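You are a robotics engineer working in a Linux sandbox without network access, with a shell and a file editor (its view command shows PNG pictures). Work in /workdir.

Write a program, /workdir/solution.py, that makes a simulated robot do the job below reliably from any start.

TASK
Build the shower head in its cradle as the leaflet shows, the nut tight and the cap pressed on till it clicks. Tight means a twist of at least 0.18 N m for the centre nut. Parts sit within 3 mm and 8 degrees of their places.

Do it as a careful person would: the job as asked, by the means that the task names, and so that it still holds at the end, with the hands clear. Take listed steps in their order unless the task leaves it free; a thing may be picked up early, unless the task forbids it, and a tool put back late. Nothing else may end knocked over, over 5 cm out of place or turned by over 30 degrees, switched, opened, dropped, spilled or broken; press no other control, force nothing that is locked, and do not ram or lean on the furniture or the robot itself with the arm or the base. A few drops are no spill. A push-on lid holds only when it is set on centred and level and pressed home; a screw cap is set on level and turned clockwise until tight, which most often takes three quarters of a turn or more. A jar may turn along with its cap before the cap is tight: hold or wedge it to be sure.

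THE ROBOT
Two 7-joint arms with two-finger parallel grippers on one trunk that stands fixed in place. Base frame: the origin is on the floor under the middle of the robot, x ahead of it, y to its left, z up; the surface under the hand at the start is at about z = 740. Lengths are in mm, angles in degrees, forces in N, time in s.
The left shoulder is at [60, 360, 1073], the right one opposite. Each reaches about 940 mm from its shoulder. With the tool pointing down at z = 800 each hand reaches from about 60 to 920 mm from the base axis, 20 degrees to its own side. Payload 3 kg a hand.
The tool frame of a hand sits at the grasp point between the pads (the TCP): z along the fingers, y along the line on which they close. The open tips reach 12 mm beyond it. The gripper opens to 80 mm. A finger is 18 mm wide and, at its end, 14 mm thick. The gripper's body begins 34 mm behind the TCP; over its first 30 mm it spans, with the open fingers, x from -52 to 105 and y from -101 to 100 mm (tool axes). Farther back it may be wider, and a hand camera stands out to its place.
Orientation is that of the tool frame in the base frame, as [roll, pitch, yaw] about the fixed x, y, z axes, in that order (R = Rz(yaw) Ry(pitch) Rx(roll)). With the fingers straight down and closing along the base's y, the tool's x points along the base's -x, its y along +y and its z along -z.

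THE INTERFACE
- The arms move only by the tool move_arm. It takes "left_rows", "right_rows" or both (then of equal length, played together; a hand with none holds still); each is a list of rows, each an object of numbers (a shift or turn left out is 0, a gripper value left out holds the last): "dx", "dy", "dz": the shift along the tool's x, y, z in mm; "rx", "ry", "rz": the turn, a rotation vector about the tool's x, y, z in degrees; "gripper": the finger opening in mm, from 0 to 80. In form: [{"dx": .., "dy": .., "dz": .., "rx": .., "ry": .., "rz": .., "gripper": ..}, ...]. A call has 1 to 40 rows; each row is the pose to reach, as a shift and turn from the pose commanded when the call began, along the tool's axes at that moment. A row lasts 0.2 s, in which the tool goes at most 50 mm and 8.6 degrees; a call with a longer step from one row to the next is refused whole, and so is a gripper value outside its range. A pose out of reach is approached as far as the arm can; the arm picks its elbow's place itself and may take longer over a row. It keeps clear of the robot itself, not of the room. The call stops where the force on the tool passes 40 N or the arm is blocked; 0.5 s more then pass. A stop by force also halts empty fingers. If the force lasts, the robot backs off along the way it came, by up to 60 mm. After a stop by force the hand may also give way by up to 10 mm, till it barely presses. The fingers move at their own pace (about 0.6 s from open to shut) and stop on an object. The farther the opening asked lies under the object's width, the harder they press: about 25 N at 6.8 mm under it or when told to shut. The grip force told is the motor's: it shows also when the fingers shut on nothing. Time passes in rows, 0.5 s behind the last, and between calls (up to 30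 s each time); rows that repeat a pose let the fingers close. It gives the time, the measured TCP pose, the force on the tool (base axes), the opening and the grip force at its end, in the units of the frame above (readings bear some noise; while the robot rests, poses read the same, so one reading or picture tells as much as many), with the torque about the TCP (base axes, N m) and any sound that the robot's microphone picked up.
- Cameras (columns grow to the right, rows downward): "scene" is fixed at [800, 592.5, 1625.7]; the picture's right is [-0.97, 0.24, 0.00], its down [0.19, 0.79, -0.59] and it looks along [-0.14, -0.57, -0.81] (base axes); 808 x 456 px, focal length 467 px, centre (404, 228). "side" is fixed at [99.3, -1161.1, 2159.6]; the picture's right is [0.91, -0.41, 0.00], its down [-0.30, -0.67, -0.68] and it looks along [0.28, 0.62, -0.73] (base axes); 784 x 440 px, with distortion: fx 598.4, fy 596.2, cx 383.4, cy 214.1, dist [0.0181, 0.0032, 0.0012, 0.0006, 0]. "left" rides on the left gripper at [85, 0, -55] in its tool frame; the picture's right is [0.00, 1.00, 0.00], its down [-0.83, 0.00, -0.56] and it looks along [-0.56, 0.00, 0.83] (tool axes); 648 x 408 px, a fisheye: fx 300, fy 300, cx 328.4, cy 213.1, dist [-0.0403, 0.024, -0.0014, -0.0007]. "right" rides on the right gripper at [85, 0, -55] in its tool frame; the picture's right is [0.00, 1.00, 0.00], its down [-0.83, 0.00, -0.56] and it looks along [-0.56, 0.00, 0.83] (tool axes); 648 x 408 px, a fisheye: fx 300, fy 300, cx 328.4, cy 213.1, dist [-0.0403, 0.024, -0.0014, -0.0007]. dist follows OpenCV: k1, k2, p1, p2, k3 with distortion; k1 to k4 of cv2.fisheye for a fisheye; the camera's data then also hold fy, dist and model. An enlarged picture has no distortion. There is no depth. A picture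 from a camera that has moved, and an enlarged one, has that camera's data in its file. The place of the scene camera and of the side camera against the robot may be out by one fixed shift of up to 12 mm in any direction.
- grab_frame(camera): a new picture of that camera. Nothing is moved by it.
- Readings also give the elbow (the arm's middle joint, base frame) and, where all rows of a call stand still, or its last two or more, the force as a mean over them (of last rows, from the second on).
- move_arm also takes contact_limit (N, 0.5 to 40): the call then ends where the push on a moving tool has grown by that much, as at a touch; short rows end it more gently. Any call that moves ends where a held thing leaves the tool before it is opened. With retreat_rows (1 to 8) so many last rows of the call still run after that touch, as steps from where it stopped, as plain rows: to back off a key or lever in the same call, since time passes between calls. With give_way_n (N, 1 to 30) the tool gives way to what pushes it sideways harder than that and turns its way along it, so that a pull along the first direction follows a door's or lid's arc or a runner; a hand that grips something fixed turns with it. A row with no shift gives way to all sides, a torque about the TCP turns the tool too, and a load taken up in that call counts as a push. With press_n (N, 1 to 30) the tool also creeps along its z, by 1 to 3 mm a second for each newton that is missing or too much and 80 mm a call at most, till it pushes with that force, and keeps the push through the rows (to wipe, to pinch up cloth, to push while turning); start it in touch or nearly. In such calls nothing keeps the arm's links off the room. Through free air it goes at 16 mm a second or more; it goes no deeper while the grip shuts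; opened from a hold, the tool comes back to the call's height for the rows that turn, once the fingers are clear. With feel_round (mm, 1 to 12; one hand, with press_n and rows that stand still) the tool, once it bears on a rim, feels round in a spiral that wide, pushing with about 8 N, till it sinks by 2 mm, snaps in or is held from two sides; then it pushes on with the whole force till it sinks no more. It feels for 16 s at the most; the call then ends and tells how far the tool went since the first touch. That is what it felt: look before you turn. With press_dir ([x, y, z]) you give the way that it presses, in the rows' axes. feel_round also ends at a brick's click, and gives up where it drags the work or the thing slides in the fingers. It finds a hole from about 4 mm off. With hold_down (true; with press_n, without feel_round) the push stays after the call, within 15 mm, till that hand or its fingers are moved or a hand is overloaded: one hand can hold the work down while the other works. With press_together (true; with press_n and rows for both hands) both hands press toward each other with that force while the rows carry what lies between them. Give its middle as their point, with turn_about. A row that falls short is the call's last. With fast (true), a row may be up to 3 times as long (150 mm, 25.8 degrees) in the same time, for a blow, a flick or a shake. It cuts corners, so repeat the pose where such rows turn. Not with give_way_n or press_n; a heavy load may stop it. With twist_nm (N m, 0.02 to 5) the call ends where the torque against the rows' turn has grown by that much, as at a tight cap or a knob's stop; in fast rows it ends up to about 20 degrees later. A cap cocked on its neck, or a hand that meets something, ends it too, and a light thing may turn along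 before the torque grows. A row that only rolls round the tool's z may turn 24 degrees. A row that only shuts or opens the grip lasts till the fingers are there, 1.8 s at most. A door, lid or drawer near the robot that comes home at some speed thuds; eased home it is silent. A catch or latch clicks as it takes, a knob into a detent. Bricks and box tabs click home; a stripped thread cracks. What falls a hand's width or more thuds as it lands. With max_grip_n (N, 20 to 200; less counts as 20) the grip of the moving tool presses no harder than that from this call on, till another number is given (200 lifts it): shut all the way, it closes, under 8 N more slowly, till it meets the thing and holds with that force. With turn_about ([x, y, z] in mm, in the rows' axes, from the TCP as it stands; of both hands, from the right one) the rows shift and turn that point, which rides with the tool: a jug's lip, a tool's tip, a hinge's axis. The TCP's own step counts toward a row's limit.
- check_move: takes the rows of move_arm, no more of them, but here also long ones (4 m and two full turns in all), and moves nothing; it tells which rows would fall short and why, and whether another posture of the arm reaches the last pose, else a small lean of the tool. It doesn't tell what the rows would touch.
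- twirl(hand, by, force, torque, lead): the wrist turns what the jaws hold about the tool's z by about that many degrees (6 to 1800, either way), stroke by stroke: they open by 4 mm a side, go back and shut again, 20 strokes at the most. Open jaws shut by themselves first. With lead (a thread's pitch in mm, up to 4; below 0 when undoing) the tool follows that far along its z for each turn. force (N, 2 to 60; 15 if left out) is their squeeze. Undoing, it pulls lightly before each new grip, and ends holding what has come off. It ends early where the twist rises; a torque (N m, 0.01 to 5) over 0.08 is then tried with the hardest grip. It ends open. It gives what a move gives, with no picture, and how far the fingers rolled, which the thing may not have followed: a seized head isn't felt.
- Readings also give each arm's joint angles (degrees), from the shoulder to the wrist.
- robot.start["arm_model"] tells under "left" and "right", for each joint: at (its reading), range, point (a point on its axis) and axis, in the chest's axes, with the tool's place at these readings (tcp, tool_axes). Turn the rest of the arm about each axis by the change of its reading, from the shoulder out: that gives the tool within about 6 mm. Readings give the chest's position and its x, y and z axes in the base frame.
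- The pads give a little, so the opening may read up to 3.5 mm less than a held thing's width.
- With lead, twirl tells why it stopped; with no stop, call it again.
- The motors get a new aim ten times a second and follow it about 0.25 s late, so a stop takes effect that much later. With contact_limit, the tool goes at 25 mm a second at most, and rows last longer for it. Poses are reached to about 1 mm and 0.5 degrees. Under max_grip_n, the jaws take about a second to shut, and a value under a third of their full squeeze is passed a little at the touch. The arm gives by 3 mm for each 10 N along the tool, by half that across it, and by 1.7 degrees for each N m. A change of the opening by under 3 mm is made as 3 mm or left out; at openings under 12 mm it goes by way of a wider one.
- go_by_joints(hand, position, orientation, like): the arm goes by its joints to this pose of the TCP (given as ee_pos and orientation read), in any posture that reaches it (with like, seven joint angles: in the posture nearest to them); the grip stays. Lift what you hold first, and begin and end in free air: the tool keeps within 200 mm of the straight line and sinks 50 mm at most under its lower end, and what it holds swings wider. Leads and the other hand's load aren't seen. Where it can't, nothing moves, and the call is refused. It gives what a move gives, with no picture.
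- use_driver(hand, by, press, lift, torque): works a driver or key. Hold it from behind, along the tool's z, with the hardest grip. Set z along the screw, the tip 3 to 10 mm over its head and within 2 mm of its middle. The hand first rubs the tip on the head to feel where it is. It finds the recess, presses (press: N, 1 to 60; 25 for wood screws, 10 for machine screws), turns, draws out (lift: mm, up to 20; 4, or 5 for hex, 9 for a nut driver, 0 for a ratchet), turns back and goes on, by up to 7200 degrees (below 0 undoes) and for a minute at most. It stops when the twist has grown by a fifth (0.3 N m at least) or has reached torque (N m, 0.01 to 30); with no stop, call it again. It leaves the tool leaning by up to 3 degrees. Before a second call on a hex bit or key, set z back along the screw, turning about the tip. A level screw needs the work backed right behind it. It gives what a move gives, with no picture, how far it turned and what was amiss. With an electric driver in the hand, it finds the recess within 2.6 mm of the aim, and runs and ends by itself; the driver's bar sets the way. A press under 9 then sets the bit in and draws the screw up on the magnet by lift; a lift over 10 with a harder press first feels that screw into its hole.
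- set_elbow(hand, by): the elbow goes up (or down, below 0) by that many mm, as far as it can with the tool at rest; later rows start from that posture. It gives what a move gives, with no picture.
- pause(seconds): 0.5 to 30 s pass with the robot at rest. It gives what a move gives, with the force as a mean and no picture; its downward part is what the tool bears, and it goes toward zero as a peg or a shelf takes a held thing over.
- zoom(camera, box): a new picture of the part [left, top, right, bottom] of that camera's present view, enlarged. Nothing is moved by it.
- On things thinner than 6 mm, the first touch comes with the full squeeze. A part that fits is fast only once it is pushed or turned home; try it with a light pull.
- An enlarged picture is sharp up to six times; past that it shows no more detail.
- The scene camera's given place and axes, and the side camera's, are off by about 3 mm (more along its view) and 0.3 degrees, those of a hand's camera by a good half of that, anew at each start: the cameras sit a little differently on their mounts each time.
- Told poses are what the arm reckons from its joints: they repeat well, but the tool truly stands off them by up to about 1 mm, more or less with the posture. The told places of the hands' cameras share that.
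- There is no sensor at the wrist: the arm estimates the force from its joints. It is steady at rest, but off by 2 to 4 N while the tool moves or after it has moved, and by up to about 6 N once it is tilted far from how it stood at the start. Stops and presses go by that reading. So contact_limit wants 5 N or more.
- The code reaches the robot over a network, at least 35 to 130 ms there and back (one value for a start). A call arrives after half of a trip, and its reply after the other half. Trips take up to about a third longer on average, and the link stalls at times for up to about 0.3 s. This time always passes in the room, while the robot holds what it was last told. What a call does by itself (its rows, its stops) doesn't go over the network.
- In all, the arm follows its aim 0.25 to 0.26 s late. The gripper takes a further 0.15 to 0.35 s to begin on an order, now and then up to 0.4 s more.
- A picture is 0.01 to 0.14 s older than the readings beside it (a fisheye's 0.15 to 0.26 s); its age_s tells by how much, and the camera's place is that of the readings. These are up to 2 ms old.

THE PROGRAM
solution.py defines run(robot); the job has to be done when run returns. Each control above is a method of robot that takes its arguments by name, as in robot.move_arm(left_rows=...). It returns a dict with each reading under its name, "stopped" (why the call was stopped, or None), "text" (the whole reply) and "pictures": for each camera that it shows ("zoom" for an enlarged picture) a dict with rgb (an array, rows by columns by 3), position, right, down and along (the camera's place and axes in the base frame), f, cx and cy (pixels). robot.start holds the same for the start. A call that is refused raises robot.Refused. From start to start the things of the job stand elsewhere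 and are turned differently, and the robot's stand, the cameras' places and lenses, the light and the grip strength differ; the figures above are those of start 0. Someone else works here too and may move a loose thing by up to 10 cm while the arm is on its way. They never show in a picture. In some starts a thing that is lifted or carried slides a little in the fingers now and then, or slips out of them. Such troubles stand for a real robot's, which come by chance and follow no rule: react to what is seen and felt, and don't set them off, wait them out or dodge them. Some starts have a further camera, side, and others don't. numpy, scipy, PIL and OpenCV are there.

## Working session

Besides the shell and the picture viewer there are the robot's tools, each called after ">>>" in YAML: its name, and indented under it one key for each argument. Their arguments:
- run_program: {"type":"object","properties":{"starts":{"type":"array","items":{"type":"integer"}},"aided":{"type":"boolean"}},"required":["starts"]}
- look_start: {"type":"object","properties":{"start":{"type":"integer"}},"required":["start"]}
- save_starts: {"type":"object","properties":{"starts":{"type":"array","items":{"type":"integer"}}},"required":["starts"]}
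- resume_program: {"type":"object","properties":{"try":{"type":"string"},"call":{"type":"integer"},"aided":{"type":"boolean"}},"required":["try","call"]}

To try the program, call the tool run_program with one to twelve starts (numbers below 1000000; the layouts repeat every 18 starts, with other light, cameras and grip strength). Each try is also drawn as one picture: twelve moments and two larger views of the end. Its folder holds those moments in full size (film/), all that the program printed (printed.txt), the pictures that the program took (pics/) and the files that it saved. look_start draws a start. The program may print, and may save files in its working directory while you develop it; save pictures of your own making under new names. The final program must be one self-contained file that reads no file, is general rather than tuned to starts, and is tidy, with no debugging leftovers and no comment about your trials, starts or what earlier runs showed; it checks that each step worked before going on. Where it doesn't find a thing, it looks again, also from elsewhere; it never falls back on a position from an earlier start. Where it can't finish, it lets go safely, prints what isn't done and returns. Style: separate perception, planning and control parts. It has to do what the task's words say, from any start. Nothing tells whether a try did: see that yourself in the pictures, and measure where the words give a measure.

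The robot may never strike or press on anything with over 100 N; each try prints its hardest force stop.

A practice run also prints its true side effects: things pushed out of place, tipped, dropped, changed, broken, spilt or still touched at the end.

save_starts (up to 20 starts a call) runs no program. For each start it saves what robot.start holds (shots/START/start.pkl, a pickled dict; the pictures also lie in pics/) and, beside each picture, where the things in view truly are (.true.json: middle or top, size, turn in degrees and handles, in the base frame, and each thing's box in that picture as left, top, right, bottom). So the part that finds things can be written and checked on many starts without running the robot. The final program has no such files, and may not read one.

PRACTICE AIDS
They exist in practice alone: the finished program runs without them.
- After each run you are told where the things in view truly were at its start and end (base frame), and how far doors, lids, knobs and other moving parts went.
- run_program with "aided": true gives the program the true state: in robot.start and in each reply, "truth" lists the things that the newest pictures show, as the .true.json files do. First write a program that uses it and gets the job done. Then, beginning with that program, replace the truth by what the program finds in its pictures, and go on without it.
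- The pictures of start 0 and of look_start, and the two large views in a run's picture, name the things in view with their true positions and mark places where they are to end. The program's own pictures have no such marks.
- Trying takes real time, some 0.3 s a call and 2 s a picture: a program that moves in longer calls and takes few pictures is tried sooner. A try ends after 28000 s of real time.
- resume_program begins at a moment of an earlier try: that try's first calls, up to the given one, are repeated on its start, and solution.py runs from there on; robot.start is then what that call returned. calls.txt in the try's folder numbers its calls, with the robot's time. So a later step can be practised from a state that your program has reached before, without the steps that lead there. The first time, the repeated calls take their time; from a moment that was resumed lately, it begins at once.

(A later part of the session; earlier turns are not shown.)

```bash
cd /workdir; cat dev/src/55_grasp.py dev/src/60_control.py
```

```text
def box_points(x, y, z, spacing):
    """Points on the faces of a box."""
    axes = [np.linspace(low, high, math.ceil((high - low) / spacing) + 1) for low, high in (x, y, z)]
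    points = np.stack(np.meshgrid(*axes, indexing="ij"), axis=-1)
    on_face = np.ones(points.shape[:3], bool)
    on_face[1:-1, 1:-1, 1:-1] = False
    return points[on_face]


HAND_BODY = np.vstack([
    box_points((-28, 28), (-102, 102), (-110, -34), 7),     # palm
    box_points((-52, -28), (-18, 18), (-82, -42), 7),       # cable box
    box_points((74, 116), (-17, 17), (-86, -46), 7),        # camera
    box_points((30, 74), (-6, 6), (-96, -70), 7),           # camera strut
    box_points((-55, 55), (-90, 90), (-230, -110), 20)])    # wrist


def hand_points(closed, opened):
    """Points of the hand, with the fingers on their way between two openings."""
    finger = np.vstack([box_points((-9, 9), (closed / 2, opened / 2 + 14), (-8, 12), 2.5),
                        box_points((-10, 10), (closed / 2 + 6, opened / 2 + 21), (-17, -8), 4),
                        box_points((-11, 11), (closed / 2 + 12, opened / 2 + 28), (-34, -17), 4)])
    return np.vstack([HAND_BODY, finger, finger * [1, -1, 1]])


def load_points(load):
    radius = load.model.radius
    return apply(load.pose, [share * radius * direction(angle)
                             for share in (0.3, 0.65, 1.0) for angle in range(0, 360, 10)])


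class Terrain:
    """Heights of all that stands on the table, on a millimetre grid."""
    MARGINS = (2, 3, 5, 8, 12)

    def __init__(self, table, fixtures, things):
        self.table = table
        fine = np.kron(fixtures, np.ones((TopView.CELL, TopView.CELL)))
        self.heights = np.where(fine > 0, table + fine, 0).astype(np.float32)
        self._widened = {}
        for thing in things:
            low = np.clip(np.floor(thing.middle[:2] - thing.model.radius - AREA_CORNER) - 2, 0, AREA_SIZE)
            high = np.clip(low + 2 * thing.model.radius + 6, 0, AREA_SIZE)
            window = tuple(slice(int(first), int(last)) for first, last in zip(low, high))
            places = np.moveaxis(np.mgrid[window], 0, -1) + AREA_CORNER
            self.heights[window] = np.maximum(self.heights[window], thing.top(places))

    def overlap(self, points, margin):
        """How far each set of points (the last axes) has to rise to be over all within the margin."""
        if margin not in self._widened:
            disc = cv2.getStructuringElement(cv2.MORPH_ELLIPSE, (2 * margin + 1,) * 2)
            self._widened[margin] = np.maximum(cv2.dilate(self.heights, disc), self.table)
        cells = np.clip(np.round(points[..., :2]).astype(int) - AREA_CORNER, 0, AREA_SIZE - 1)
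        return np.max(self._widened[margin][cells[..., 0], cells[..., 1]] - points[..., 2], axis=-1)

    def clearance(self, points):
        """The widest margin by which each set of points clears everything."""
        clear = np.zeros(points.shape[:-2])
        for margin in self.MARGINS:
            clear[self.overlap(points, margin) < -0.8] = margin
        return clear


class World:
    """What is known of the housing, of the parts in it and of the table round it."""

    def __init__(self, housing):
        self.housing = housing
        self.table = housing.pose[2, 3]
        self.fitted, self.loose = [], []
        self.fixtures = self.room = np.zeros(TopView.SHAPE)

    def update(self, top_view):
        wanted = [step.model for step in STEPS[len(self.fitted):]]
        self.loose = top_view.find_parts(wanted, self.housing)
        self.fixtures = top_view.fixtures([self.housing, *self.loose])
        self.room = top_view.room()

    def things(self, without=()):
        return [thing for thing in (self.housing, *self.fitted, *self.loose) if thing not in without]

    def terrain(self, without=()):
        return Terrain(self.table, self.fixtures, self.things(without))

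    def part(self, model):
        return next((thing for thing in self.fitted if thing.model is model), None)

    def add_fitted(self, part, step):
        """Takes a part as fitted; where it has little play, its seat tells more than its picture."""
        seat = self.seat(step)
        if part.model.sixfold:
            part.pose = upright([*part.pose[:2, 3], seat[2, 3]], yaw_of(part.pose))
        elif not step.proud:
            part.pose = seat
        self.fitted.append(part)

    def move_housing(self, place):
        shift = np.append(place[:2] - self.housing.pose[:2, 3], 0)
        for thing in (self.housing, *self.fitted):
            thing.pose = shifted(thing.pose, shift)

    def seat(self, step):
        """The pose in which a step's part is to end; the leaflet's top is the base's x."""
        carrier = self.part(CARRIER)
        yaw = wrap(yaw_of(carrier.pose), 60) if carrier else 0.0
        place = (self.part(NUT) or self.housing).pose[:3, 3]
        if step.socket is not None or step.model is TURBINE:
            place = carrier.pose[:3, 3]
        if step.socket is not None:
            place = place + POD_CIRCLE * direction(yaw + step.socket)
        return upright([*place[:2], self.table + step.seat], yaw)

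    def covering(self, part):
        """The loose things that lie over a part."""
        model = part.model
        places = np.array([part.middle[:2] + radius * direction(angle)[:2] for angle in range(0, 360, 5)
                           for radius in np.linspace(model.bore + 0.5, model.radius - 0.5, 8)])
        own = part.top(places)
        return [other for other in self.loose
                if other is not part and (other.model.large or other.pose[2, 3] > self.table + 3)
                and np.any((other.top(places) > own) & np.isfinite(own) & (other.middle[2] > part.middle[2] - 3))]


@dataclass
class Grasp:
    part: Thing
    arm: Arm
    local: np.ndarray   # the tool's pose in the part's frame
    opening: float
    cost: float

    @property
    def tool(self):
        return self.part.pose @ self.local


@dataclass
class Release:
    yaw: float          # turn of the part against its seat
    drop: float         # height over the seat at which the fingers let go
    cost: float


LEANS = (0, 8, -8, 15, -15, 22, -22, -30, -38)
SLACK, LEAST_SLACK = 10.0, 6.0      # how much wider than a part the fingers open


def grip_pose(model, yaw, lean, side=1):
    """The tool's pose, in the part's frame, with the pads on the gripped wall."""
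    radius, tips = model.grip
    cos, sin = math.cos(math.radians(lean)), abs(math.sin(math.radians(lean)))
    tips = max(tips - (9 * cos - 4 * sin) * sin / cos, model.grip_low)
    pads = np.array([0, side * radius * model.by_wall, tips + 4 * cos + 9 * sin])
    rotation = pointing(0, lean)
    return upright((0, 0, 0), yaw) @ pose(pads - 8 * rotation[:, 2], rotation)


def plan_release(arm, load, seat, terrain, most_drop, margin=0, yaws=None):
    """How to turn a held part on its seat so that the fingers have room; None if they haven't."""
    if yaws is None:
        yaws = range(0, 360, 60 if load.model.sixfold else 2 if load.model is TURBINE else 5)
    options = [(yaw, turned(seat, yaw) @ inverse(load.pose)) for yaw in yaws]
    options = [(yaw, tool) for yaw, tool in options if arm.reaches(tool) and arm.reaches(raised(tool, 60))]
    if not options:
        return None
    width = load.model.width
    points = apply_each([tool for _, tool in options], hand_points(width, width + SLACK))
    drops = np.array([np.maximum(terrain.overlap(points, margin + more) + 0.6, 0) for more in (0, 1, 3)])
    costs = 0.3 * drops[0] + 0.15 * np.minimum(drops[1:], drops[0] + 10).sum(axis=0)
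    roll = Arm.STROKE if load.model is NUT else 0
    plans = [Release(yaw, drop, cost + 0.01 * abs(arm.roll(tool) - roll))
             for (yaw, tool), drop, cost in zip(options, drops[0], costs) if drop <= most_drop]
    return min(plans, key=lambda plan: plan.cost, default=None)


def grasp_options(arm, part, terrain):
    """All grasps of a part that an arm reaches without touching anything else."""
    model = part.model
    for lean in LEANS:
        poses = [grip_pose(model, yaw, lean, side) for yaw in range(0, 360, 6)
                 for side in ((1, -1) if model.by_wall else (1,))]
        poses = [local for local in poses if arm.reaches(part.pose @ local)]
        for slack in (SLACK, LEAST_SLACK) if poses else ():
            points = apply_each(part.pose @ np.array(poses), hand_points(model.width, model.width + slack))
            for local, clear in zip(poses, terrain.clearance(points)):
                if clear:
                    tool = part.pose @ local
                    cost = (0.5 * abs(lean) + 30 / clear + (SLACK - slack) + 0.015 * abs(arm.roll(tool))
                            + 0.01 * arm.stretch(tool) - 0.02 * arm.side * tool[1, 3])
                    yield Grasp(part, arm, local, model.width + slack, cost)


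def plan_grasp(arms, part, world, step=None):
    """The best grasp of a part; with a step, one from which it can be fitted."""
    terrain = world.terrain(without=[part])
    options = sorted((grasp for arm in arms for grasp in grasp_options(arm, part, terrain)),
                     key=lambda grasp: grasp.cost)
    if step is None:
        return options[0] if options else None
    best, least, releases = None, np.inf, {}
    for grasp in options:
        if grasp.cost >= least:
            break
        load = Thing(part.model, inverse(grasp.local))
        if part.model is NUT and abs(load.pose[2, 2]) < 0.999:      # the wrist has to turn it
            continue
        spin = round(yaw_of(grasp.local)) % 60 if part.model.sixfold else 0
        key = (grasp.arm, spin, *np.round(load.pose[:3, 3]))
        if key not in releases:
            releases[key] = plan_release(grasp.arm, load, world.seat(step), terrain, step.drop, margin=1)
        if releases[key] and grasp.cost + releases[key].cost < least:
            best, least = grasp, grasp.cost + releases[key].cost
    return best


def plan_clearing(arms, parts, world, step, moved):
    """A grasp of the thing that has to be put aside before one of these parts can be fitted.

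    With no part in sight, that is a large one which may hide it and isn't yet among the `moved`.
    """
    suspects = []
    for part in parts:
        near = sorted((thing for thing in world.loose if apart(thing.pose, part.pose) < 220 and thing is not part),
                      key=lambda thing: apart(thing.pose, part.pose) - thing.model.radius)
        suspects += world.covering(part) or [part, *near]
    if not parts:
        suspects = sorted((thing for thing in world.loose if thing.model.large and thing.model not in moved),
                          key=lambda thing: (thing.model is SEAL, -thing.middle[2]))
    grasps = (plan_grasp(arms, thing, world) for thing in suspects if not world.covering(thing))
    return next(filter(None, grasps), None)


def plan_parking(arm, load, here, world):
    """A bare spot of the table to put a held part on, as its pose there."""
    room = world.room.copy()
    for thing in world.things():
        distance = np.linalg.norm(TopView.PLACES - thing.middle[:2], axis=-1)
        room = np.minimum(room, distance - thing.model.radius - 50 * (thing.model is HOUSING))
    easy = arm.shoulder[:2] + [480, 0]
    costs = (0.3 * np.linalg.norm(TopView.PLACES - here[:2], axis=-1) + np.linalg.norm(TopView.PLACES - easy, axis=-1)
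             - 8 * np.minimum(room - load.model.radius, 50))
    costs[room < load.model.radius + 12] = np.inf
    terrain = world.terrain()
    for _ in range(12):
        if not np.isfinite(costs.min()):
            break
        place = TopView.PLACES[np.unravel_index(costs.argmin(), costs.shape)]
        seat = pose([*place, world.table])
        release = plan_release(arm, load, seat, terrain, 3)
        if release:
            return raised(turned(seat, release.yaw), release.drop)
        costs[np.linalg.norm(TopView.PLACES - place, axis=-1) < 40] = np.inf
    return None


def plan_route(arm, start, goal, terrain, points, headroom):
    """Waypoints that take these points of the hand over everything: up first, down last."""
    line = np.array([start, *arm.line(start, goal, 20, 8)])
    places = apply_each(line, points)
    rise = np.maximum(terrain.overlap(places, 14) + 12, terrain.table + headroom - places[..., 2].min(axis=1))
    heights = np.maximum(ndimage.maximum_filter1d(line[:, 2, 3] + rise, 5), line[:, 2, 3])
    line[:, 2, 3] = np.minimum(np.maximum.accumulate(heights), np.maximum.accumulate(heights[::-1])[::-1])
    return [line[0], line[0], *line[1:], line[-1], goal]


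def plan_holding(arm, world):
    """The pose in which shut fingers press on the face's rim from the side; and their heading."""
    terrain = world.terrain(without=[world.housing, *world.fitted])
    for yaw in -arm.side * np.array([70, 60, 80, 50, 90]):
        rotation = pointing(yaw, 58)
        rim = world.housing.pose[:3, 3] + (RIM + 10) * UP - 70 * direction(yaw)
        tool = pose(rim - rotation @ [9, 0, 12], rotation)
        if arm.reaches(tool) and terrain.overlap(apply(tool, HAND_BODY), 12) < -4:
            return tool, yaw
    return None


# ------------------------------------------------------------------- control

class Trouble(Exception):
    """Something went otherwise than planned."""


class Hand:
    """One arm with its gripper and camera."""
    ROW_SHIFT, ROW_TURN, MAX_ROWS = 40.0, 8.0, 36
    TOUCH, GRIP = 7.0, 30.0

    def __init__(self, robot, name):
        self.robot, self.name = robot, name
        self.offset = np.zeros(3)   # makes the readings of both arms agree
        self.load = None            # the held part, with its pose in the tool's frame
        self._read(robot.start)
        self.lens = robot.start["pictures"][name]
        self.mount = inverse(self.pose) @ camera_frame(self.lens)
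        shoulder = np.add(robot.start["chest position"], robot.start["arm_model"][name]["point"][0])
        self.arm = Arm(shoulder)

    def _read(self, reply):
        self.reply = reply
        self.opening = float(reply[f"{self.name}_gripper_width"])
        self.torque = np.array(reply[f"{self.name}_wrist_torque"], float)

    @property
    def pose(self):
        angles = self.reply[f"{self.name}_orientation"]
        return pose(self.reply[f"{self.name}_ee_pos"] + self.offset,
                    Rotation.from_euler("xyz", angles, degrees=True).as_matrix())

    @property
    def held(self):
        return Thing(self.load.model, self.pose @ self.load.pose)

    # pictures

    def viewpoint(self, point, yaw, lean, distance):
        """The tool pose from which the camera looks straight at a point."""
        rotation = pointing(yaw, lean)
        return pose(point - rotation @ apply(self.mount, distance * UP), rotation)

    def look(self):
        picture = self.robot.grab_frame(camera=self.name)["pictures"][self.name]
        return View(picture, self.pose @ self.mount)

    def zoom(self, point, radius):
        """A picture of what lies within `radius` of a point, enlarged as far as that allows."""
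        whole = View(self.lens, self.pose @ self.mount)
        distance = np.linalg.norm(point - whole.eye)
        if radius > 0.6 * distance:
            return self.look()
        ray = (point - whole.eye) / distance
        across = np.cross(whole.frame[:3, 1], ray)
        sides = np.array([across, np.cross(ray, across)])
        sides *= radius / np.linalg.norm(sides, axis=1, keepdims=True)
        pixels = whole.project(point + np.vstack([sides, -sides]))
        middle = np.clip((pixels.min(axis=0) + pixels.max(axis=0)) / 2, 30, whole.size - 30)
        half = np.maximum(np.ptp(pixels, axis=0) / 2, 40)
        box = np.concatenate([np.maximum(middle - half, 0), np.minimum(middle + half, whole.size)])
        reply = self.robot.zoom(camera=self.name, box=[int(round(edge)) for edge in box])
        return View(reply["pictures"]["zoom"], whole.frame)

    def locate(self, thing, spreads, others=(), axes=np.eye(3), view=None):
        """Fits a thing in a picture of this hand, minding what hides it."""
        if view is None:
            middle = apply(thing.pose, RIM * UP) if thing.model is HOUSING else thing.middle
            view = self.zoom(middle, 1.1 * thing.model.radius + 3 + 1.5 * max(spreads[-1][:3]))
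        near = [other for other in others if other is not thing
                and apart(other.pose, thing.pose) < other.model.radius + thing.model.radius + 110]
        return best_fit(view, thing, spreads, [Gripper(self.pose, self.opening), *near], axes)

    # motion

    def follow(self, poses, opening=None, **options):
        """Plays the poses in one call; gives the reason if it was stopped."""
        rows = []
        for target in poses:
            step = inverse(self.pose) @ target
            values = np.concatenate([step[:3, 3], turn_vector(step[:3, :3])])
            row = dict(zip(("dx", "dy", "dz", "rx", "ry", "rz"), np.round(values, 3).tolist()))
            rows.append(row if opening is None else {**row, "gripper": float(opening)})
        try:
            self._read(self.robot.move_arm(**{f"{self.name}_rows": rows}, **options))
        except self.robot.Refused as refusal:
            raise Trouble(f"a move was refused: {refusal}") from refusal
        stopped = self.reply["stopped"]
        if self.load and (self.opening < self.load.model.width / 2 or "left the tool" in str(stopped)):
            name, self.load = self.load.model.name, None
            raise Trouble(f"the {name} slipped out of the {self.name} hand")
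        return stopped

    def _go(self, targets, step, rest, opening=None, **options):
        path = [self.pose]
        for target in targets:
            path += self.arm.line(path[-1], target, step, self.ROW_TURN)
        path = path[1:] + [path[-1]] * rest
        while path:
            count = 1
            while (count < min(len(path), self.MAX_ROWS)
                   and np.linalg.norm(turn_vector(self.pose[:3, :3].T @ path[count][:3, :3])) < 160):
                count += 1
            stopped = self.follow(path[:count], opening, **options)
            if stopped:
                return stopped
            path = path[count:]
        return None

    def move(self, *targets, opening=None, step=ROW_SHIFT, rest=1):
        """Goes straight through the targets, which lie in free air."""
        stopped = self._go(targets, step, rest, opening)
        if stopped:
            raise Trouble(f"the {self.name} hand was stopped: {stopped}")

    def feel(self, *targets, step=3.0, force=TOUCH):
        """Goes slowly through the targets until it touches something; tells whether it did."""
        return bool(self._go(targets, step, 1, contact_limit=force))

    def lower(self, goal, gain, step=4.0):
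        """Lowers the held part to a pose; tells whether it touched something.

        The joints' play changes with each move, so only the share `gain` of the
        sideways miss is made up for.
        """
        held = self.held.pose
        miss = (held - goal)[:3, 3] * [1, 1, 0]
        skew = turn_vector(held[:3, :3] @ goal[:3, :3].T)
        aim = pose(goal[:3, 3] + (1 - gain) * miss, turn((1 - gain) * skew) @ goal[:3, :3])
        return self.feel(aim @ inverse(self.load.pose), step=step)

    def travel(self, goal, terrain, opening=None):
        """Goes over whatever is in the way; a held part is carried low and slowly."""
        points = hand_points(0, max(self.opening, opening or 0))
        if self.load:
            points = np.vstack([points, load_points(self.load)])
        route = plan_route(self.arm, self.pose, goal, terrain, points, 35 if self.load else 60)
        self.move(*route, opening=opening, step=22 if self.load else self.ROW_SHIFT, rest=2)
        if np.linalg.norm((goal - self.pose)[:3, 3]) > 6:
            raise Trouble(f"the {self.name} hand fell short of its goal")

    def screw(self, centre, angle, pitch=0.0):
        """Turns clockwise round a vertical axis, sinking as a thread does."""
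        angles = np.linspace(0, angle, math.ceil(abs(angle) / 7.5) + 1)[1:]
        self.move(*[upright(centre - pitch * share / 360 * UP, -share) @ pose(-centre) @ self.pose
                    for share in angles])

    def shut(self):
        self.follow([self.pose] * 2, 0, max_grip_n=self.GRIP)
        self.follow([self.pose])

    def open(self, opening):
        self.load = None
        self.follow([self.pose] * 3, opening)

    def park(self, table):
        goal = pose([400, 400 * self.arm.side, table + 280], pointing(0))
        if np.abs(goal - self.pose).max() > 3:
            above = raised(self.pose, max(0, table + 200 - self.pose[2, 3]))
            self.move(above, above, goal, rest=0)
```

```bash
cd /workdir; cat dev/src/70_job.py; cat dev/hooks.py dev/lg.sh dev/sub.py
```

```text
# ------------------------------------------------------------------- the job

class Lookout:
    """Takes the pictures from which the world is known."""
    VIEWPOINTS = [(520, 420, -18), (690, 420, -18), (780, 400, 0),      # x, y to the hand's side, lean
                  (780, 130, 0), (690, 130, -18), (520, 130, -18)]
    SHIFTS = [(0, 0), (-45, 70), (25, -70)]

    def __init__(self, hands):
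        self.hands, self.rounds = hands, 0

    def _top_view(self, table, viewpoints):
        """Each round looks from somewhat elsewhere."""
        ahead, aside = self.SHIFTS[self.rounds % len(self.SHIFTS)]
        self.rounds += 1
        views = []
        for hand in self.hands:
            hand.park(table)
        for hand in self.hands:
            for x, y, lean in viewpoints:
                hand.move(pose([x + ahead, hand.arm.side * y + aside, table + 300], pointing(0, lean)), opening=80)
                views.append(hand.look())
            hand.park(table)
        return TopView(views, table)

    def find_world(self):
        """Finds the housing and calibrates both cameras on it."""
        for viewpoints in (self.VIEWPOINTS[4:5], self.VIEWPOINTS, self.VIEWPOINTS):
            housing = self._top_view(TABLE_GUESS, viewpoints).find_housing()
            if housing:
                break
        else:
            raise Trouble("the housing is nowhere to be seen")
        places = [self._calibrate(hand, housing)[:3, 3] for hand in self.hands]
        for hand, place in zip(self.hands, places):
            hand.offset = np.mean(places, axis=0) - place
        self.rounds = 0
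        return World(Thing(HOUSING, pose(np.mean(places, axis=0))))

    @staticmethod
    def _calibrate(hand, housing):
        centre = apply(housing.pose, RIM * UP)
        sightings = []
        for roll, lean, distance in ((80, 0, 260), (100, 0, 190), (0, 0, 190),
                                     (-45, 20, 205), (-45, -22, 175), (-100, 0, 190)):
            tool = hand.viewpoint(centre, hand.arm.neutral_yaw(centre) + hand.arm.side * roll, lean, distance)
            if hand.arm.reaches(tool):
                hand.move(tool, rest=2)
                fit = hand.locate(housing, [(5, 5, 5, 0.3, 0.3, 0), (9, 9, 9, 0.3, 0.3, 0)])
                if fit.support > 0.6:
                    sightings.append((hand.pose, inverse(hand.pose @ hand.mount) @ fit.pose))
        hand.park(housing.pose[2, 3])
        if len(sightings) < 3:
            raise Trouble(f"the {hand.name} camera doesn't show the housing clearly")
        hand.mount, place = calibrate(hand.mount, sightings)
        return place

    def survey(self, world):
        world.update(self._top_view(world.table, self.VIEWPOINTS))


class Fitter:
    """Builds the shower head step by step."""
    ATTEMPTS = 7
    HOVER, HOVER_LARGE = 60, 95
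    NUDGES = [(0, 0), (0.7, 0), (-0.8, 0), (0, 0.8), (0, -0.8), (1.5, 0), (-1.5, 0)]

    def __init__(self, robot):
        self.hands = [Hand(robot, name) for name in ("left", "right")]
        self.hand = self.hands[0]
        self.lookout = Lookout(self.hands)
        self.world = None
        self.steps_done = 0

    def build(self):
        self.world = self.lookout.find_world()
        self.lookout.survey(self.world)
        for step in STEPS:
            self.bring_in(step)
            if step.model is NUT:
                self.tighten_nut(step)
            elif step.model is CAP:
                self.press_cap(step)
            self.steps_done += 1

    def use(self, arm):
        """Makes this arm's hand the working one and gets the other out of its way."""
        if self.hand.arm is not arm:
            self.hand.park(self.world.table)
            self.hand = self.other_hand
        return self.hand

    @property
    def other_hand(self):
        return next(hand for hand in self.hands if hand is not self.hand)

    # getting a part into its place

    def bring_in(self, step):
        world = self.world
        for _ in range(self.ATTEMPTS):
            try:
                self.take(self.choose(step), step)
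                self.insert(step)
            except Trouble as trouble:
                print(f"{step.model.name}: {trouble}")
                self.let_go()
            part = self.inspect(step)
            if part and self.is_seated(part, step):
                world.add_fitted(part, step)
                return
            self.lookout.survey(world)
            if part:
                print(f"{step.model.name}: it lies in the housing, but not in its place")
                world.loose.append(part)
        raise Trouble(f"the {step.model.name} could not be put in")

    def choose(self, step):
        """A grasp for the step's part; what hides it or is in the way is put aside first."""
        world, arms = self.world, [hand.arm for hand in self.hands]
        moved, fresh = [], False
        for _ in range(8):
            parts = [thing for thing in world.loose if thing.model is step.model]
            parts = [part for part in parts if apart(part.pose, world.housing.pose) < HOUSING.radius] or parts
            grasps = [plan_grasp(arms, part, world, step) for part in parts if not world.covering(part)]
            if any(grasps):
                return min(filter(None, grasps), key=lambda grasp: grasp.cost)
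            if parts or fresh:
                grasp = plan_clearing(arms, parts, world, step, moved)
                if grasp:
                    moved.append(grasp.part.model)
                    self.take(grasp)
                    self.put_aside()
            self.lookout.survey(world)
            fresh = True
        raise Trouble("it is nowhere to be seen or to be reached")

    def take(self, grasp, step=None):
        """Picks a part up; a close look from above comes first."""
        world, part, model = self.world, grasp.part, grasp.part.model
        spreads = [(3, 3, 3, 2, 2, 3), (7, 7, 5, 4, 4, 5)] if model.large else [(2, 2, 0.7, 0.2, 0.2, 0),
                                                                                  (6, 6, 0.7, 0.2, 0.2, 0)]
        for _ in range(3):
            hand = self.use(grasp.arm)
            hand.travel(raised(grasp.tool, self.HOVER_LARGE if model.large else self.HOVER),
                        world.terrain(), grasp.opening)
            fit = hand.locate(part, spreads, world.things())
            if fit.support < 0.55:
                raise Trouble(f"the {model.name} isn't where it was seen")
            part.pose = fit.pose
            points = apply(grasp.tool, hand_points(model.width, grasp.opening))
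            if world.terrain(without=[part]).clearance(points[None])[0]:
                break
            grasp = plan_grasp([hand.arm for hand in self.hands], part, world, step)
            if grasp is None:
                raise Trouble(f"the fingers have no room round the {model.name}")
        else:
            raise Trouble(f"no clear way to the {model.name}")
        hand.move(raised(grasp.tool, 28), step=20)
        if hand.feel(raised(grasp.tool, 25), grasp.tool, step=4) and hand.pose[2, 3] > grasp.tool[2, 3] + 2:
            raise Trouble(f"the fingers met something over the {model.name}")
        load = Thing(model, inverse(hand.pose) @ part.pose)
        hand.shut()
        if not -3.6 < hand.opening - model.width < 1.5:
            hand.open(grasp.opening)
            raise Trouble(f"the fingers didn't close on the {model.name}")
        hand.load = load
        world.loose.remove(part)
        hand.move(raised(hand.pose, 15), step=5, rest=0)

    def check_load(self):
        """Measures how the part sits in the fingers."""
        hand, model = self.hand, self.hand.load.model
        across, axis = hand.pose[:3, 1], hand.held.pose[:3, 2]
        ahead = np.cross(across, axis) / np.linalg.norm(np.cross(across, axis))
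        axes = np.column_stack([ahead, np.cross(axis, ahead), axis])
        spin = bool(model.sixfold)
        spreads = ([(3, 1, 2.5, 2, 1.5, 0), (8, 2, 8, 6, 5, 0)] if model.by_wall else
                   [(1.2, 1, 0.7, 0.5, 1, 2 * spin), (3, 1, 3, 1.5, 8, 5 * spin)])
        fit = hand.locate(hand.held, spreads, self.world.things(), axes)
        if fit.support < 0.55:
            raise Trouble(f"the {model.name} sits askew in the fingers")
        hand.load.pose = inverse(hand.pose) @ fit.pose

    def sighted_seat(self, step):
        """The seat as this hand sees it now, by the part of the assembly that shows it best."""
        world, hand = self.world, self.hand
        base = world.part(NUT) or world.part(FACE) or world.part(CARRIER) or world.housing
        seat = world.seat(step)
        if step.model.sixfold:      # the held disc hides the rest
            return seat
        fit = hand.locate(base, [(1, 1, 0.6, 0.1, 0.1, 1.5 * bool(base.model.sixfold))], [*world.things(), hand.held])
        if fit.support < 0.6 or fit.count < 50:
            return seat
        return upright(fit.pose[:3, 3], yaw_of(fit.pose)) @ inverse(base.pose) @ seat

    def insert(self, step):
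        """Lowers the held part into its place, trying a little to each side where it catches."""
        world, hand = self.world, self.hand
        terrain = world.terrain()
        release = plan_release(hand.arm, hand.load, world.seat(step), terrain, step.drop + 2)
        if release is None:
            raise Trouble("the fingers have no room in the housing")
        poise = raised(turned(world.seat(step), release.yaw), step.poise - step.seat)
        hand.travel(poise @ inverse(hand.load.pose), terrain)
        for nudge in self.NUDGES:
            self.check_load()
            yaws = [release.yaw] if step.model.sixfold else release.yaw + np.array([0, -2, 2, -4, 4])
            release = plan_release(hand.arm, hand.load, world.seat(step), terrain, step.drop + 2, yaws=yaws)
            if release is None:
                raise Trouble("it has slid too far in the fingers")
            facing = upright((0, 0, 0), hand.arm.yaw(hand.pose))
            seat = shifted(turned(self.sighted_seat(step), release.yaw), apply(facing, (*nudge, 0)))
            if self.lower_onto(seat, step, max(release.drop + 0.3, step.proud)):
                break
            hand.move(raised(hand.pose, step.poise + world.table - hand.held.pose[2, 3]), step=8, rest=2)
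        else:
            raise Trouble("it catches on its way in")
        if step.model is NUT:
            hand.screw(hand.held.middle, hand.arm.roll(hand.pose) + Arm.STROKE, THREAD_PITCH)
        hand.open(step.model.width + SLACK)
        hand.move(raised(hand.pose, 25), step=8, rest=0)

    def lower_onto(self, seat, step, height):
        """Centres the held part just over its guide and lowers it; tells whether it got down to the height."""
        hand = self.hand
        over_guide = raised(seat, step.guide + 1.8 - step.seat)
        hand.move(raised(seat, step.poise - 1 - step.seat) @ inverse(hand.load.pose), rest=0)
        touched = hand.lower(raised(over_guide, 4), 0.6, step=5)
        for _ in range(4):
            touched = touched or hand.lower(over_guide, 0.6)
            if touched or apart(hand.held.pose, seat) < 0.35:
                break
        if not touched:
            hand.lower(raised(seat, height - 2 * bool(step.proud)), 0.3, step=3)
        return hand.held.pose[2, 3] < seat[2, 3] + height + 1.6

    def put_aside(self):
        world, hand = self.world, self.hand
        spot = plan_parking(hand.arm, hand.load, hand.pose[:3, 3], world)
        if spot is None:
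            raise Trouble(f"there is no room to put the {hand.load.model.name} aside")
        hand.travel(raised(spot, 30) @ inverse(hand.load.pose), world.terrain())
        with contextlib.suppress(Trouble):
            self.check_load()
        hand.move(raised(spot, 20) @ inverse(hand.load.pose))
        hand.feel(raised(spot, 0.3) @ inverse(hand.load.pose))
        world.loose.append(hand.held)
        hand.open(hand.load.model.width + SLACK)
        hand.move(raised(hand.pose, 30), step=10, rest=0)

    def let_go(self):
        """Sets down what is held and lifts the hand clear."""
        hand = self.hand
        with contextlib.suppress(Trouble):
            if hand.load:
                self.put_aside()
        with contextlib.suppress(Trouble):
            hand.move(raised(hand.pose, max(0, self.world.table + 160 - hand.pose[2, 3])), step=15, rest=0)

    def inspect(self, step):
        """Looks into the housing; gives the step's part if it is there."""
        world, hand = self.world, self.hand
        centre = apply(world.housing.pose, RIM * UP)
        yaw = hand.arm.neutral_yaw(centre) + np.clip(hand.arm.roll(hand.pose), -110, 110)
        hand.travel(hand.viewpoint(centre, yaw, 0, 190), world.terrain(), 80)
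        part = Thing(step.model, raised(world.seat(step), step.proud))
        view = hand.zoom(centre, 92)
        for base in (world.housing, world.part(FACE) or world.part(CARRIER)):
            if base:
                spreads = [(1, 1, 0.5, 0.1, 0.1, 1.5 * bool(base.model.sixfold))]
                fit = hand.locate(base, spreads, [*world.things(), part], view=view)
                if fit.support > 0.6 and fit.count > 50:
                    if base is world.housing:
                        world.move_housing(fit.pose[:3, 3])
                    else:
                        base.pose = upright([*fit.pose[:2, 3], base.pose[2, 3]], yaw_of(fit.pose))
        part.pose = raised(world.seat(step), step.proud)
        spin = bool(step.model.sixfold)
        fit = hand.locate(part, [(0.7, 0.7, 1.5, 1, 1, 2 * spin), (3, 3, 6, 6, 6, 6 * spin)], world.things(),
                          view=view if step.model.large else None)
        return Thing(step.model, fit.pose) if fit.support > 0.6 else None

    def is_seated(self, part, step):
        seat, model = self.world.seat(step), step.model
        rise = part.pose[2, 3] - seat[2, 3]
        return (apart(part.pose, seat) < 2.2 and -2.5 < rise < step.proud + (2 if model.large else 2.9)
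                and tilt_of(part.pose) < (1.5 if model.large else 5)
                and (not model.sixfold or abs(wrap(yaw_of(part.pose) - yaw_of(seat), 60)) < 5))

    # the nut and the cap

    def nut_gap(self, step):
        """Looks how far the nut still is from its seat."""
        nut = self.world.part(NUT)
        fit = self.hand.locate(nut, [(0.6, 0.6, 1.2, 0.3, 0.3, 0)], self.world.things())
        if fit.support > 0.6:
            nut.pose = pose(fit.pose[:3, 3])
        return nut.pose[2, 3] - self.world.seat(step)[2, 3]

    def tighten_nut(self, step):
        world, hand, holder = self.world, self.hand, self.other_hand
        nut, opening = world.part(NUT), NUT.width + SLACK

        def grip(yaw):
            return pose(nut.pose[:3, 3]) @ grip_pose(NUT, yaw, 0)

        start = hand.arm.neutral_yaw(nut.middle) + Arm.STROKE
        hand.travel(raised(grip(start), 25), world.terrain(), opening)
        hand.feel(grip(start), step=4)
        for _ in range(12):     # long strokes while the nut runs freely
            angle = min(2 * Arm.STROKE, (self.nut_gap(step) - 1.4) * 360 / THREAD_PITCH)
            if angle < 60:
                break
            hand.move(grip(start))
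            hand.shut()
            hand.screw(nut.middle, angle, THREAD_PITCH)
            nut.pose = raised(nut.pose, -angle * THREAD_PITCH / 360)
            hand.open(opening)
            hand.move(grip(start), rest=2)
        else:
            raise Trouble("the nut doesn't run down its thread")
        gap = self.nut_gap(step)
        holding = plan_holding(holder.arm, world)
        if holding is None:
            raise Trouble("the housing can't be held against the nut")
        tool, yaw = holding
        start = yaw + 180 * holder.arm.side + 24
        hand.move(grip(start))
        back = -direction(yaw)
        holder.move(shifted(tool, 100 * back + 120 * UP), opening=0)
        holder.move(shifted(tool, 40 * back + 10 * UP))
        holder.move(raised(tool, 6), step=10)
        holder.follow([holder.pose] * 10, press_n=15, hold_down=True,
                      press_dir=np.round(tool[:3, :3].T @ -UP, 3).tolist())
        free, slipping = [], []
        for stroke in range(24):    # short strokes until the fingers slip over the corners of the tight nut
            hand.shut()
            twists, openings = [], []
            for _ in range(6):
                hand.screw(nut.middle, 8)
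                twists.append(hand.torque[2])
                openings.append(hand.opening)
            hand.open(opening)
            if np.ptp(openings) > 0.35:
                slipping.append(twists)
            else:
                free, slipping = free + twists, []
            if len(slipping) > 3:
                break
            nut.pose[2, 3] = world.seat(step)[2, 3] + max(gap - (stroke + 1) * 48 * THREAD_PITCH / 360, 0)
            hand.move(grip(start))
        holder.move(raised(holder.pose, 12), step=6, rest=0)
        holder.move(shifted(tool, 40 * back + 15 * UP), shifted(tool, 100 * back + 120 * UP))
        holder.park(world.table)
        hand.move(raised(hand.pose, 25), step=8, rest=2)
        if len(slipping) <= 3 or self.nut_gap(step) > 1.5:
            raise Trouble("the nut doesn't come tight")
        print(f"The nut took a twist of about {np.mean(slipping[1:], axis=0).max() - np.mean(free or 0):.2f} N m.")

    def press_cap(self, step):
        world, hand = self.world, self.hand
        cap = world.part(CAP)
        rotation = pointing(hand.arm.yaw(hand.pose))
        for force in (32, 38):
            top = pose(apply(cap.pose, (CAP.height + 12) * UP), rotation)
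            hand.travel(raised(top, 12), world.terrain(), 0)
            hand.feel(raised(top, -18), step=2, force=force)
            clicked = "snap" in hand.reply["text"] or "click" in hand.reply["text"]
            hand.move(raised(top, 25), step=10, rest=0)
            if clicked:
                return
        raise Trouble("the cap didn't click")

    def clear_hands(self):
        if self.world:
            self.let_go()
        for hand in self.hands:
            with contextlib.suppress(Trouble):
                hand.park(self.world.table if self.world else TABLE_GUESS)


def run(robot):
    fitter = Fitter(robot)
    try:
        fitter.build()
        print("The shower head is built.")
    except Trouble as trouble:
        undone = ", ".join(step.model.name for step in STEPS[fitter.steps_done:])
        print(f"Stopped: {trouble}. Not done: {undone}.")
    fitter.clear_hands()


# ================= DEV ONLY =================
import pickle as _pk, os as _os, sys as _sys, traceback as _tb
np.set_printoptions(precision=2, suppress=True, linewidth=200)
_LOG = open('log.txt', 'w')
def log(*a):
    print(*a, file=_LOG); _LOG.flush()
_STD = ('t:', 'left_', 'right_', 'chest', 'left joints', 'right joints')
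class _Proxy:
    def __init__(s, robot):
        s._r = robot; s.start = robot.start; s.Refused = robot.Refused; s.n = 0; s.truth = {}; s.last = robot.start; s.t = 0
    def __getattr__(s, name):
        f = getattr(s._r, name)
        def call(**kw):
            s.n += 1
            try: r = f(**kw)
            except s.Refused as e:
                log('#%d %s REFUSED %s' % (s.n, name, e)); raise
            if 'truth' in r: s.truth = r['truth']
            if name in ('zoom', 'grab_frame'): return r
            s.last = r; s.t = r.get('t', s.t)
            h = kw.get('hand') or ('left' if 'left_rows' in kw else 'right')
            rows = kw.get(h + '_rows')
            o = {k: v for k, v in kw.items() if not k.endswith('_rows') and k != 'hand'}
            extra = ' | '.join(l for l in r['text'].split('\n') if not l.startswith(_STD))
            if name == 'check_move':
                if 'fall short' in extra: log('#%d check %s' % (s.n, extra))
                return r
            log('#%d t=%s %s %s n=%s g=%s %s -> %s %s F%s T%s w=%s gf=%s %s' % (s.n, r.get('t'), h[0].upper(), name if name != 'move_arm' else '', len(rows) if rows else '', rows[-1].get('gripper', '') if rows else '', o or '',
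                r.get(h + '_ee_pos'), r.get(h + '_orientation'), r.get(h + '_wrist_force'), r.get(h + '_wrist_torque'), r.get(h + '_gripper_width'), r.get(h + '_grasp_force'), extra))
            return r
        return call
_PROXY = [None]; _FITS = []
_solve = EdgeFit.solve
def _solve_logged(self):
    f = _solve(self); n = _PROXY[0].n if _PROXY[0] else 0; k = len(_FITS); _FITS.append(1)
    m = self.thing.model
    log('   fit%d #%d %s %s tilt %.1f yaw %.1f sup %.2f n %d (moved %s)' % (k, n, m.name, f.pose[:3, 3], tilt_of(f.pose), yaw_of(f.pose), f.support, f.count, f.pose[:3, 3] - self.thing.pose[:3, 3]))
    _os.makedirs('fits', exist_ok=True)
    im = (255 * (self.view.rgb[..., ::-1] / 255.) ** 0.7).astype(np.uint8).copy()
    if f.count:
        for u in self.view.project(apply(f.pose, self.points)):
            cv2.circle(im, (int(u[0] * 16), int(u[1] * 16)), 14, (0, 255, 0) if f.support > .55 else (0, 0, 255), -1, cv2.LINE_AA, 4)
    im = cv2.rotate(im, cv2.ROTATE_180).copy()
    cv2.putText(im, '%d #%d %s %.2f' % (k, n, m.name, f.support), (5, 22), 0, .7, (0, 255, 255), 2)
    cv2.imwrite('fits/%03d.jpg' % k, im)
    return f
EdgeFit.solve = _solve_logged
def _desc(a):
    if isinstance(a, Step): return a.model.name + ('' if a.socket is None else str(a.socket))
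    if isinstance(a, Thing): return '%s@%s tilt %.1f yaw %.1f' % (a.model.name, a.pose[:3, 3], tilt_of(a.pose), yaw_of(a.pose))
    if isinstance(a, Grasp): return 'grasp(%s %s yaw %.0f lean %.0f open %.0f cost %.1f)' % (_desc(a.part), 'L' if a.arm.side > 0 else 'R', a.arm.yaw(a.tool), -np.degrees(np.arcsin(a.local[2, 0])), a.opening, a.cost)
    if isinstance(a, np.ndarray) and a.shape == (4, 4): return '%s yaw %.1f' % (a[:3, 3], yaw_of(a))
    if isinstance(a, (World, TopView, Hand)): return ''
    return str(a)
def _wrap(cls, name, after=None):
    f = cls.__dict__[name]
    if isinstance(f, staticmethod): return
    def g(self, *a, **k):
        log('>> %s %s  [call %d]' % (name, ' '.join(_desc(x) for x in a), _PROXY[0].n))
        try: r = f(self, *a, **k)
        except Trouble as e:
            log('!! TROUBLE in %s: %s' % (name, e)); raise
        if r is not None: log('<< %s %s' % (name, _desc(r)))
        if after: after(self, *a)
        return r
    setattr(cls, name, g)
_NS = [0]
def _after_update(w, tv):
    log('   loose', [(t.model.name[:9], *np.round(t.middle).astype(int).tolist()) for t in w.loose])
    COL = np.array([(90,60,30),(255,255,255),(0,0,0),(0,255,0),(255,120,0),(0,0,255),(0,200,200),(0,130,255),(110,150,190)], float)
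    sh, seen = tv.layer(7); im = (np.stack(list(sh.values()), -1)[..., :9] @ COL * seen[..., None]).astype(np.uint8)
    im[w.fixtures > 10] = im[w.fixtures > 10] * .5 + [60, 0, 60]; im[w.fixtures == 10] = (20, 70, 130)
    for x in w.things(): cv2.circle(im, tuple(int(v) for v in ((x.middle[:2] - AREA_CORNER) / 2)[::-1]), int(x.model.radius / 2 + 3), (255, 0, 255), 1)
    cv2.imwrite('survey%d.png' % _NS[0], im[::-1, ::-1]); _NS[0] += 1
if 'Fitter' in globals():
    for _n in [n for n, f in vars(Fitter).items() if callable(f) and n not in ('__init__', 'use', 'build', 'check_load')]: _wrap(Fitter, _n)
    _wrap(Fitter, 'check_load', lambda s: log('   load', s.hand.load.pose[:3, 3], turn_vector(np.diag([-1., 1, -1]) @ s.hand.load.pose[:3, :3] @ turn([0, 0, -yaw_of(pose(rotation=np.diag([-1., 1, -1])) @ s.hand.load.pose)]))))
    _wrap(World, 'update', _after_update)
    _wrap(Lookout, 'find_world', lambda s: log('   offsets', [h.offset for h in s.hands], [h.mount[:3, 3] for h in s.hands]))
_main = globals().get('run')
def run(robot):
    _PROXY[0] = p = _Proxy(robot)
    try:
        (globals().get('experiment') or _main)(p)
    except Exception:
        log(_tb.format_exc()); raise
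#!/bin/bash
# lg.sh run from to : compact log lines by line number
sed -n "$2,$3p" runs/$1/log.txt | sed -E 's/; the commanded pose now.*//; s/the force on the tool changed by as much as was asked/TOUCH/; s/ \((left|right) hand\)//; s/ T\[[^]]*\]//; s/contact_limit/cl/; s/\[ +/[/g; s/  +/ /g' | cut -c1-${4:-190}
D='/workdir/dev/src/'
def sub(p,a,b):
    p=p if p.startswith('/') else D+p
    s=open(p).read(); assert s.count(a)==1,(p,s.count(a),a); open(p,'w').write(s.replace(a,b))
def cut(p,a,b,new):
    """replace from the start of a up to the start of b (None: end of file)"""
    p=p if p.startswith('/') else D+p
    s=open(p).read(); assert s.count(a)==1,(p,s.count(a),a); i=s.index(a); j=len(s) if b is None else s.index(b,i+1); open(p,'w').write(s[:i]+new+s[j:])
```

```bash
cd /workdir; ls runs | tail -15; for s in 1 12 15 6 10; do echo == $s; ls runs/019_start$s | tr '\n' ' '; echo; cat runs/019_start$s/printed.txt | head -30; done
```

```text
013_start0
014_start0
015_start0
017_start0
017_start2
017_start5
018_start5
019_start1
019_start10
019_start12
019_start15
019_start3
019_start4
019_start6
019_start9
== 1
calls.txt film film.png fits log.txt pics printed.txt solution.py survey0.png survey1.png survey10.png survey11.png survey12.png survey13.png survey14.png survey15.png survey16.png survey17.png survey18.png survey19.png survey2.png survey20.png survey21.png survey22.png survey23.png survey24.png survey25.png survey26.png survey27.png survey28.png survey29.png survey3.png survey30.png survey31.png survey32.png survey33.png survey34.png survey35.png survey36.png survey37.png survey38.png survey39.png survey4.png survey40.png survey41.png survey42.png survey43.png survey44.png survey45.png survey46.png survey47.png survey48.png survey49.png survey5.png survey50.png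 survey51.png survey52.png survey53.png survey54.png survey55.png survey56.png survey57.png survey58.png survey59.png survey6.png survey60.png survey61.png survey62.png survey63.png survey64.png survey7.png survey8.png survey9.png 
rain pod: the rain pod slipped out of the right hand
rain pod: it is nowhere to be seen or to be reached
rain pod: it is nowhere to be seen or to be reached
rain pod: it is nowhere to be seen or to be reached
rain pod: it is nowhere to be seen or to be reached
rain pod: it is nowhere to be seen or to be reached
rain pod: it is nowhere to be seen or to be reached
rain pod: it is nowhere to be seen or to be reached
Stopped: the rain pod could not be put in. Not done: rain pod, mist pod, mist pod, mist pod, turbine, spray face, centre nut, trim cap.
== 12
calls.txt film film.png fits log.txt pics printed.txt solution.py survey0.png survey1.png survey10.png survey11.png survey12.png survey13.png survey14.png survey15.png survey16.png survey17.png survey18.png survey19.png survey2.png survey20.png survey21.png survey22.png survey23.png survey24.png survey25.png survey26.png survey27.png survey28.png survey29.png survey3.png survey30.png survey31.png survey32.png survey33.png survey34.png survey35.png survey36.png survey37.png survey38.png survey39.png survey4.png survey40.png survey41.png survey42.png survey43.png survey44.png survey45.png survey46.png survey47.png survey48.png survey49.png survey5.png survey50.png survey51.png survey52.png survey53.png survey54.png survey55.png survey56.png survey57.png survey58.png survey59.png survey6.png survey60.png survey61.png survey62.png survey63.png survey64.png survey7.png survey8.png survey9.png 
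rain pod: the rain pod isn't where it was seen
rain pod: it is nowhere to be seen or to be reached
rain pod: it is nowhere to be seen or to be reached
rain pod: it is nowhere to be seen or to be reached
rain pod: it is nowhere to be seen or to be reached
rain pod: it is nowhere to be seen or to be reached
rain pod: it is nowhere to be seen or to be reached
rain pod: it is nowhere to be seen or to be reached
Stopped: the rain pod could not be put in. Not done: rain pod, mist pod, mist pod, mist pod, turbine, spray face, centre nut, trim cap.
== 15
calls.txt film film.png fits log.txt pics printed.txt solution.py survey0.png survey1.png survey10.png survey11.png survey12.png survey13.png survey14.png survey15.png survey16.png survey17.png survey18.png survey19.png survey2.png survey20.png survey21.png survey22.png survey23.png survey24.png survey25.png survey26.png survey27.png survey28.png survey29.png survey3.png survey30.png survey31.png survey32.png survey33.png survey34.png survey35.png survey36.png survey37.png survey38.png survey39.png survey4.png survey40.png survey41.png survey42.png survey43.png survey44.png survey45.png survey46.png survey47.png survey48.png survey49.png survey5.png survey50.png survey51.png survey52.png survey53.png survey54.png survey55.png survey56.png survey57.png survey58.png survey59.png survey6.png survey60.png survey61.png survey62.png survey63.png survey64.png survey7.png survey8.png survey9.png 
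strainer: the spray face slipped out of the right hand
mist pod: it is nowhere to be seen or to be reached
mist pod: it is nowhere to be seen or to be reached
mist pod: it is nowhere to be seen or to be reached
mist pod: it is nowhere to be seen or to be reached
mist pod: it is nowhere to be seen or to be reached
mist pod: it is nowhere to be seen or to be reached
mist pod: it is nowhere to be seen or to be reached
Stopped: the mist pod could not be put in. Not done: mist pod, turbine, spray face, centre nut, trim cap.
== 6
calls.txt film film.png fits log.txt pics printed.txt solution.py survey0.png survey1.png survey10.png survey11.png survey12.png survey13.png survey14.png survey15.png survey16.png survey17.png survey18.png survey19.png survey2.png survey20.png survey21.png survey22.png survey23.png survey24.png survey25.png survey26.png survey27.png survey28.png survey29.png survey3.png survey30.png survey31.png survey32.png survey33.png survey34.png survey35.png survey36.png survey37.png survey38.png survey39.png survey4.png survey40.png survey41.png survey42.png survey43.png survey44.png survey45.png survey46.png survey47.png survey48.png survey49.png survey5.png survey50.png survey51.png survey52.png survey53.png survey54.png survey55.png survey56.png survey57.png survey58.png survey59.png survey6.png survey60.png survey61.png survey62.png survey63.png survey64.png survey7.png survey8.png survey9.png 
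mist pod: the fingers didn't close on the mist pod
turbine: it is nowhere to be seen or to be reached
turbine: it is nowhere to be seen or to be reached
turbine: it is nowhere to be seen or to be reached
turbine: it is nowhere to be seen or to be reached
turbine: it is nowhere to be seen or to be reached
turbine: it is nowhere to be seen or to be reached
turbine: it is nowhere to be seen or to be reached
Stopped: the turbine could not be put in. Not done: turbine, spray face, centre nut, trim cap.
== 10
calls.txt film film.png fits log.txt pics printed.txt solution.py survey0.png survey1.png survey2.png survey3.png survey4.png survey5.png survey6.png survey7.png survey8.png 
flow limiter: the fingers met something over the flow limiter
flow limiter: the fingers met something over the flow limiter
flow limiter: the fingers met something over the flow limiter
flow limiter: the fingers met something over the flow limiter
flow limiter: the right hand was stopped: stopped in row 3 (right hand): the arm was blocked; the commanded pose is now the measured one
flow limiter: the fingers met something over the flow limiter
flow limiter: the fingers met something over the flow limiter
Stopped: the flow limiter could not be put in. Not done: flow limiter, seal, pod carrier, rain pod, rain pod, rain pod, mist pod, mist pod, mist pod, turbine, spray face, centre nut, trim cap.
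```

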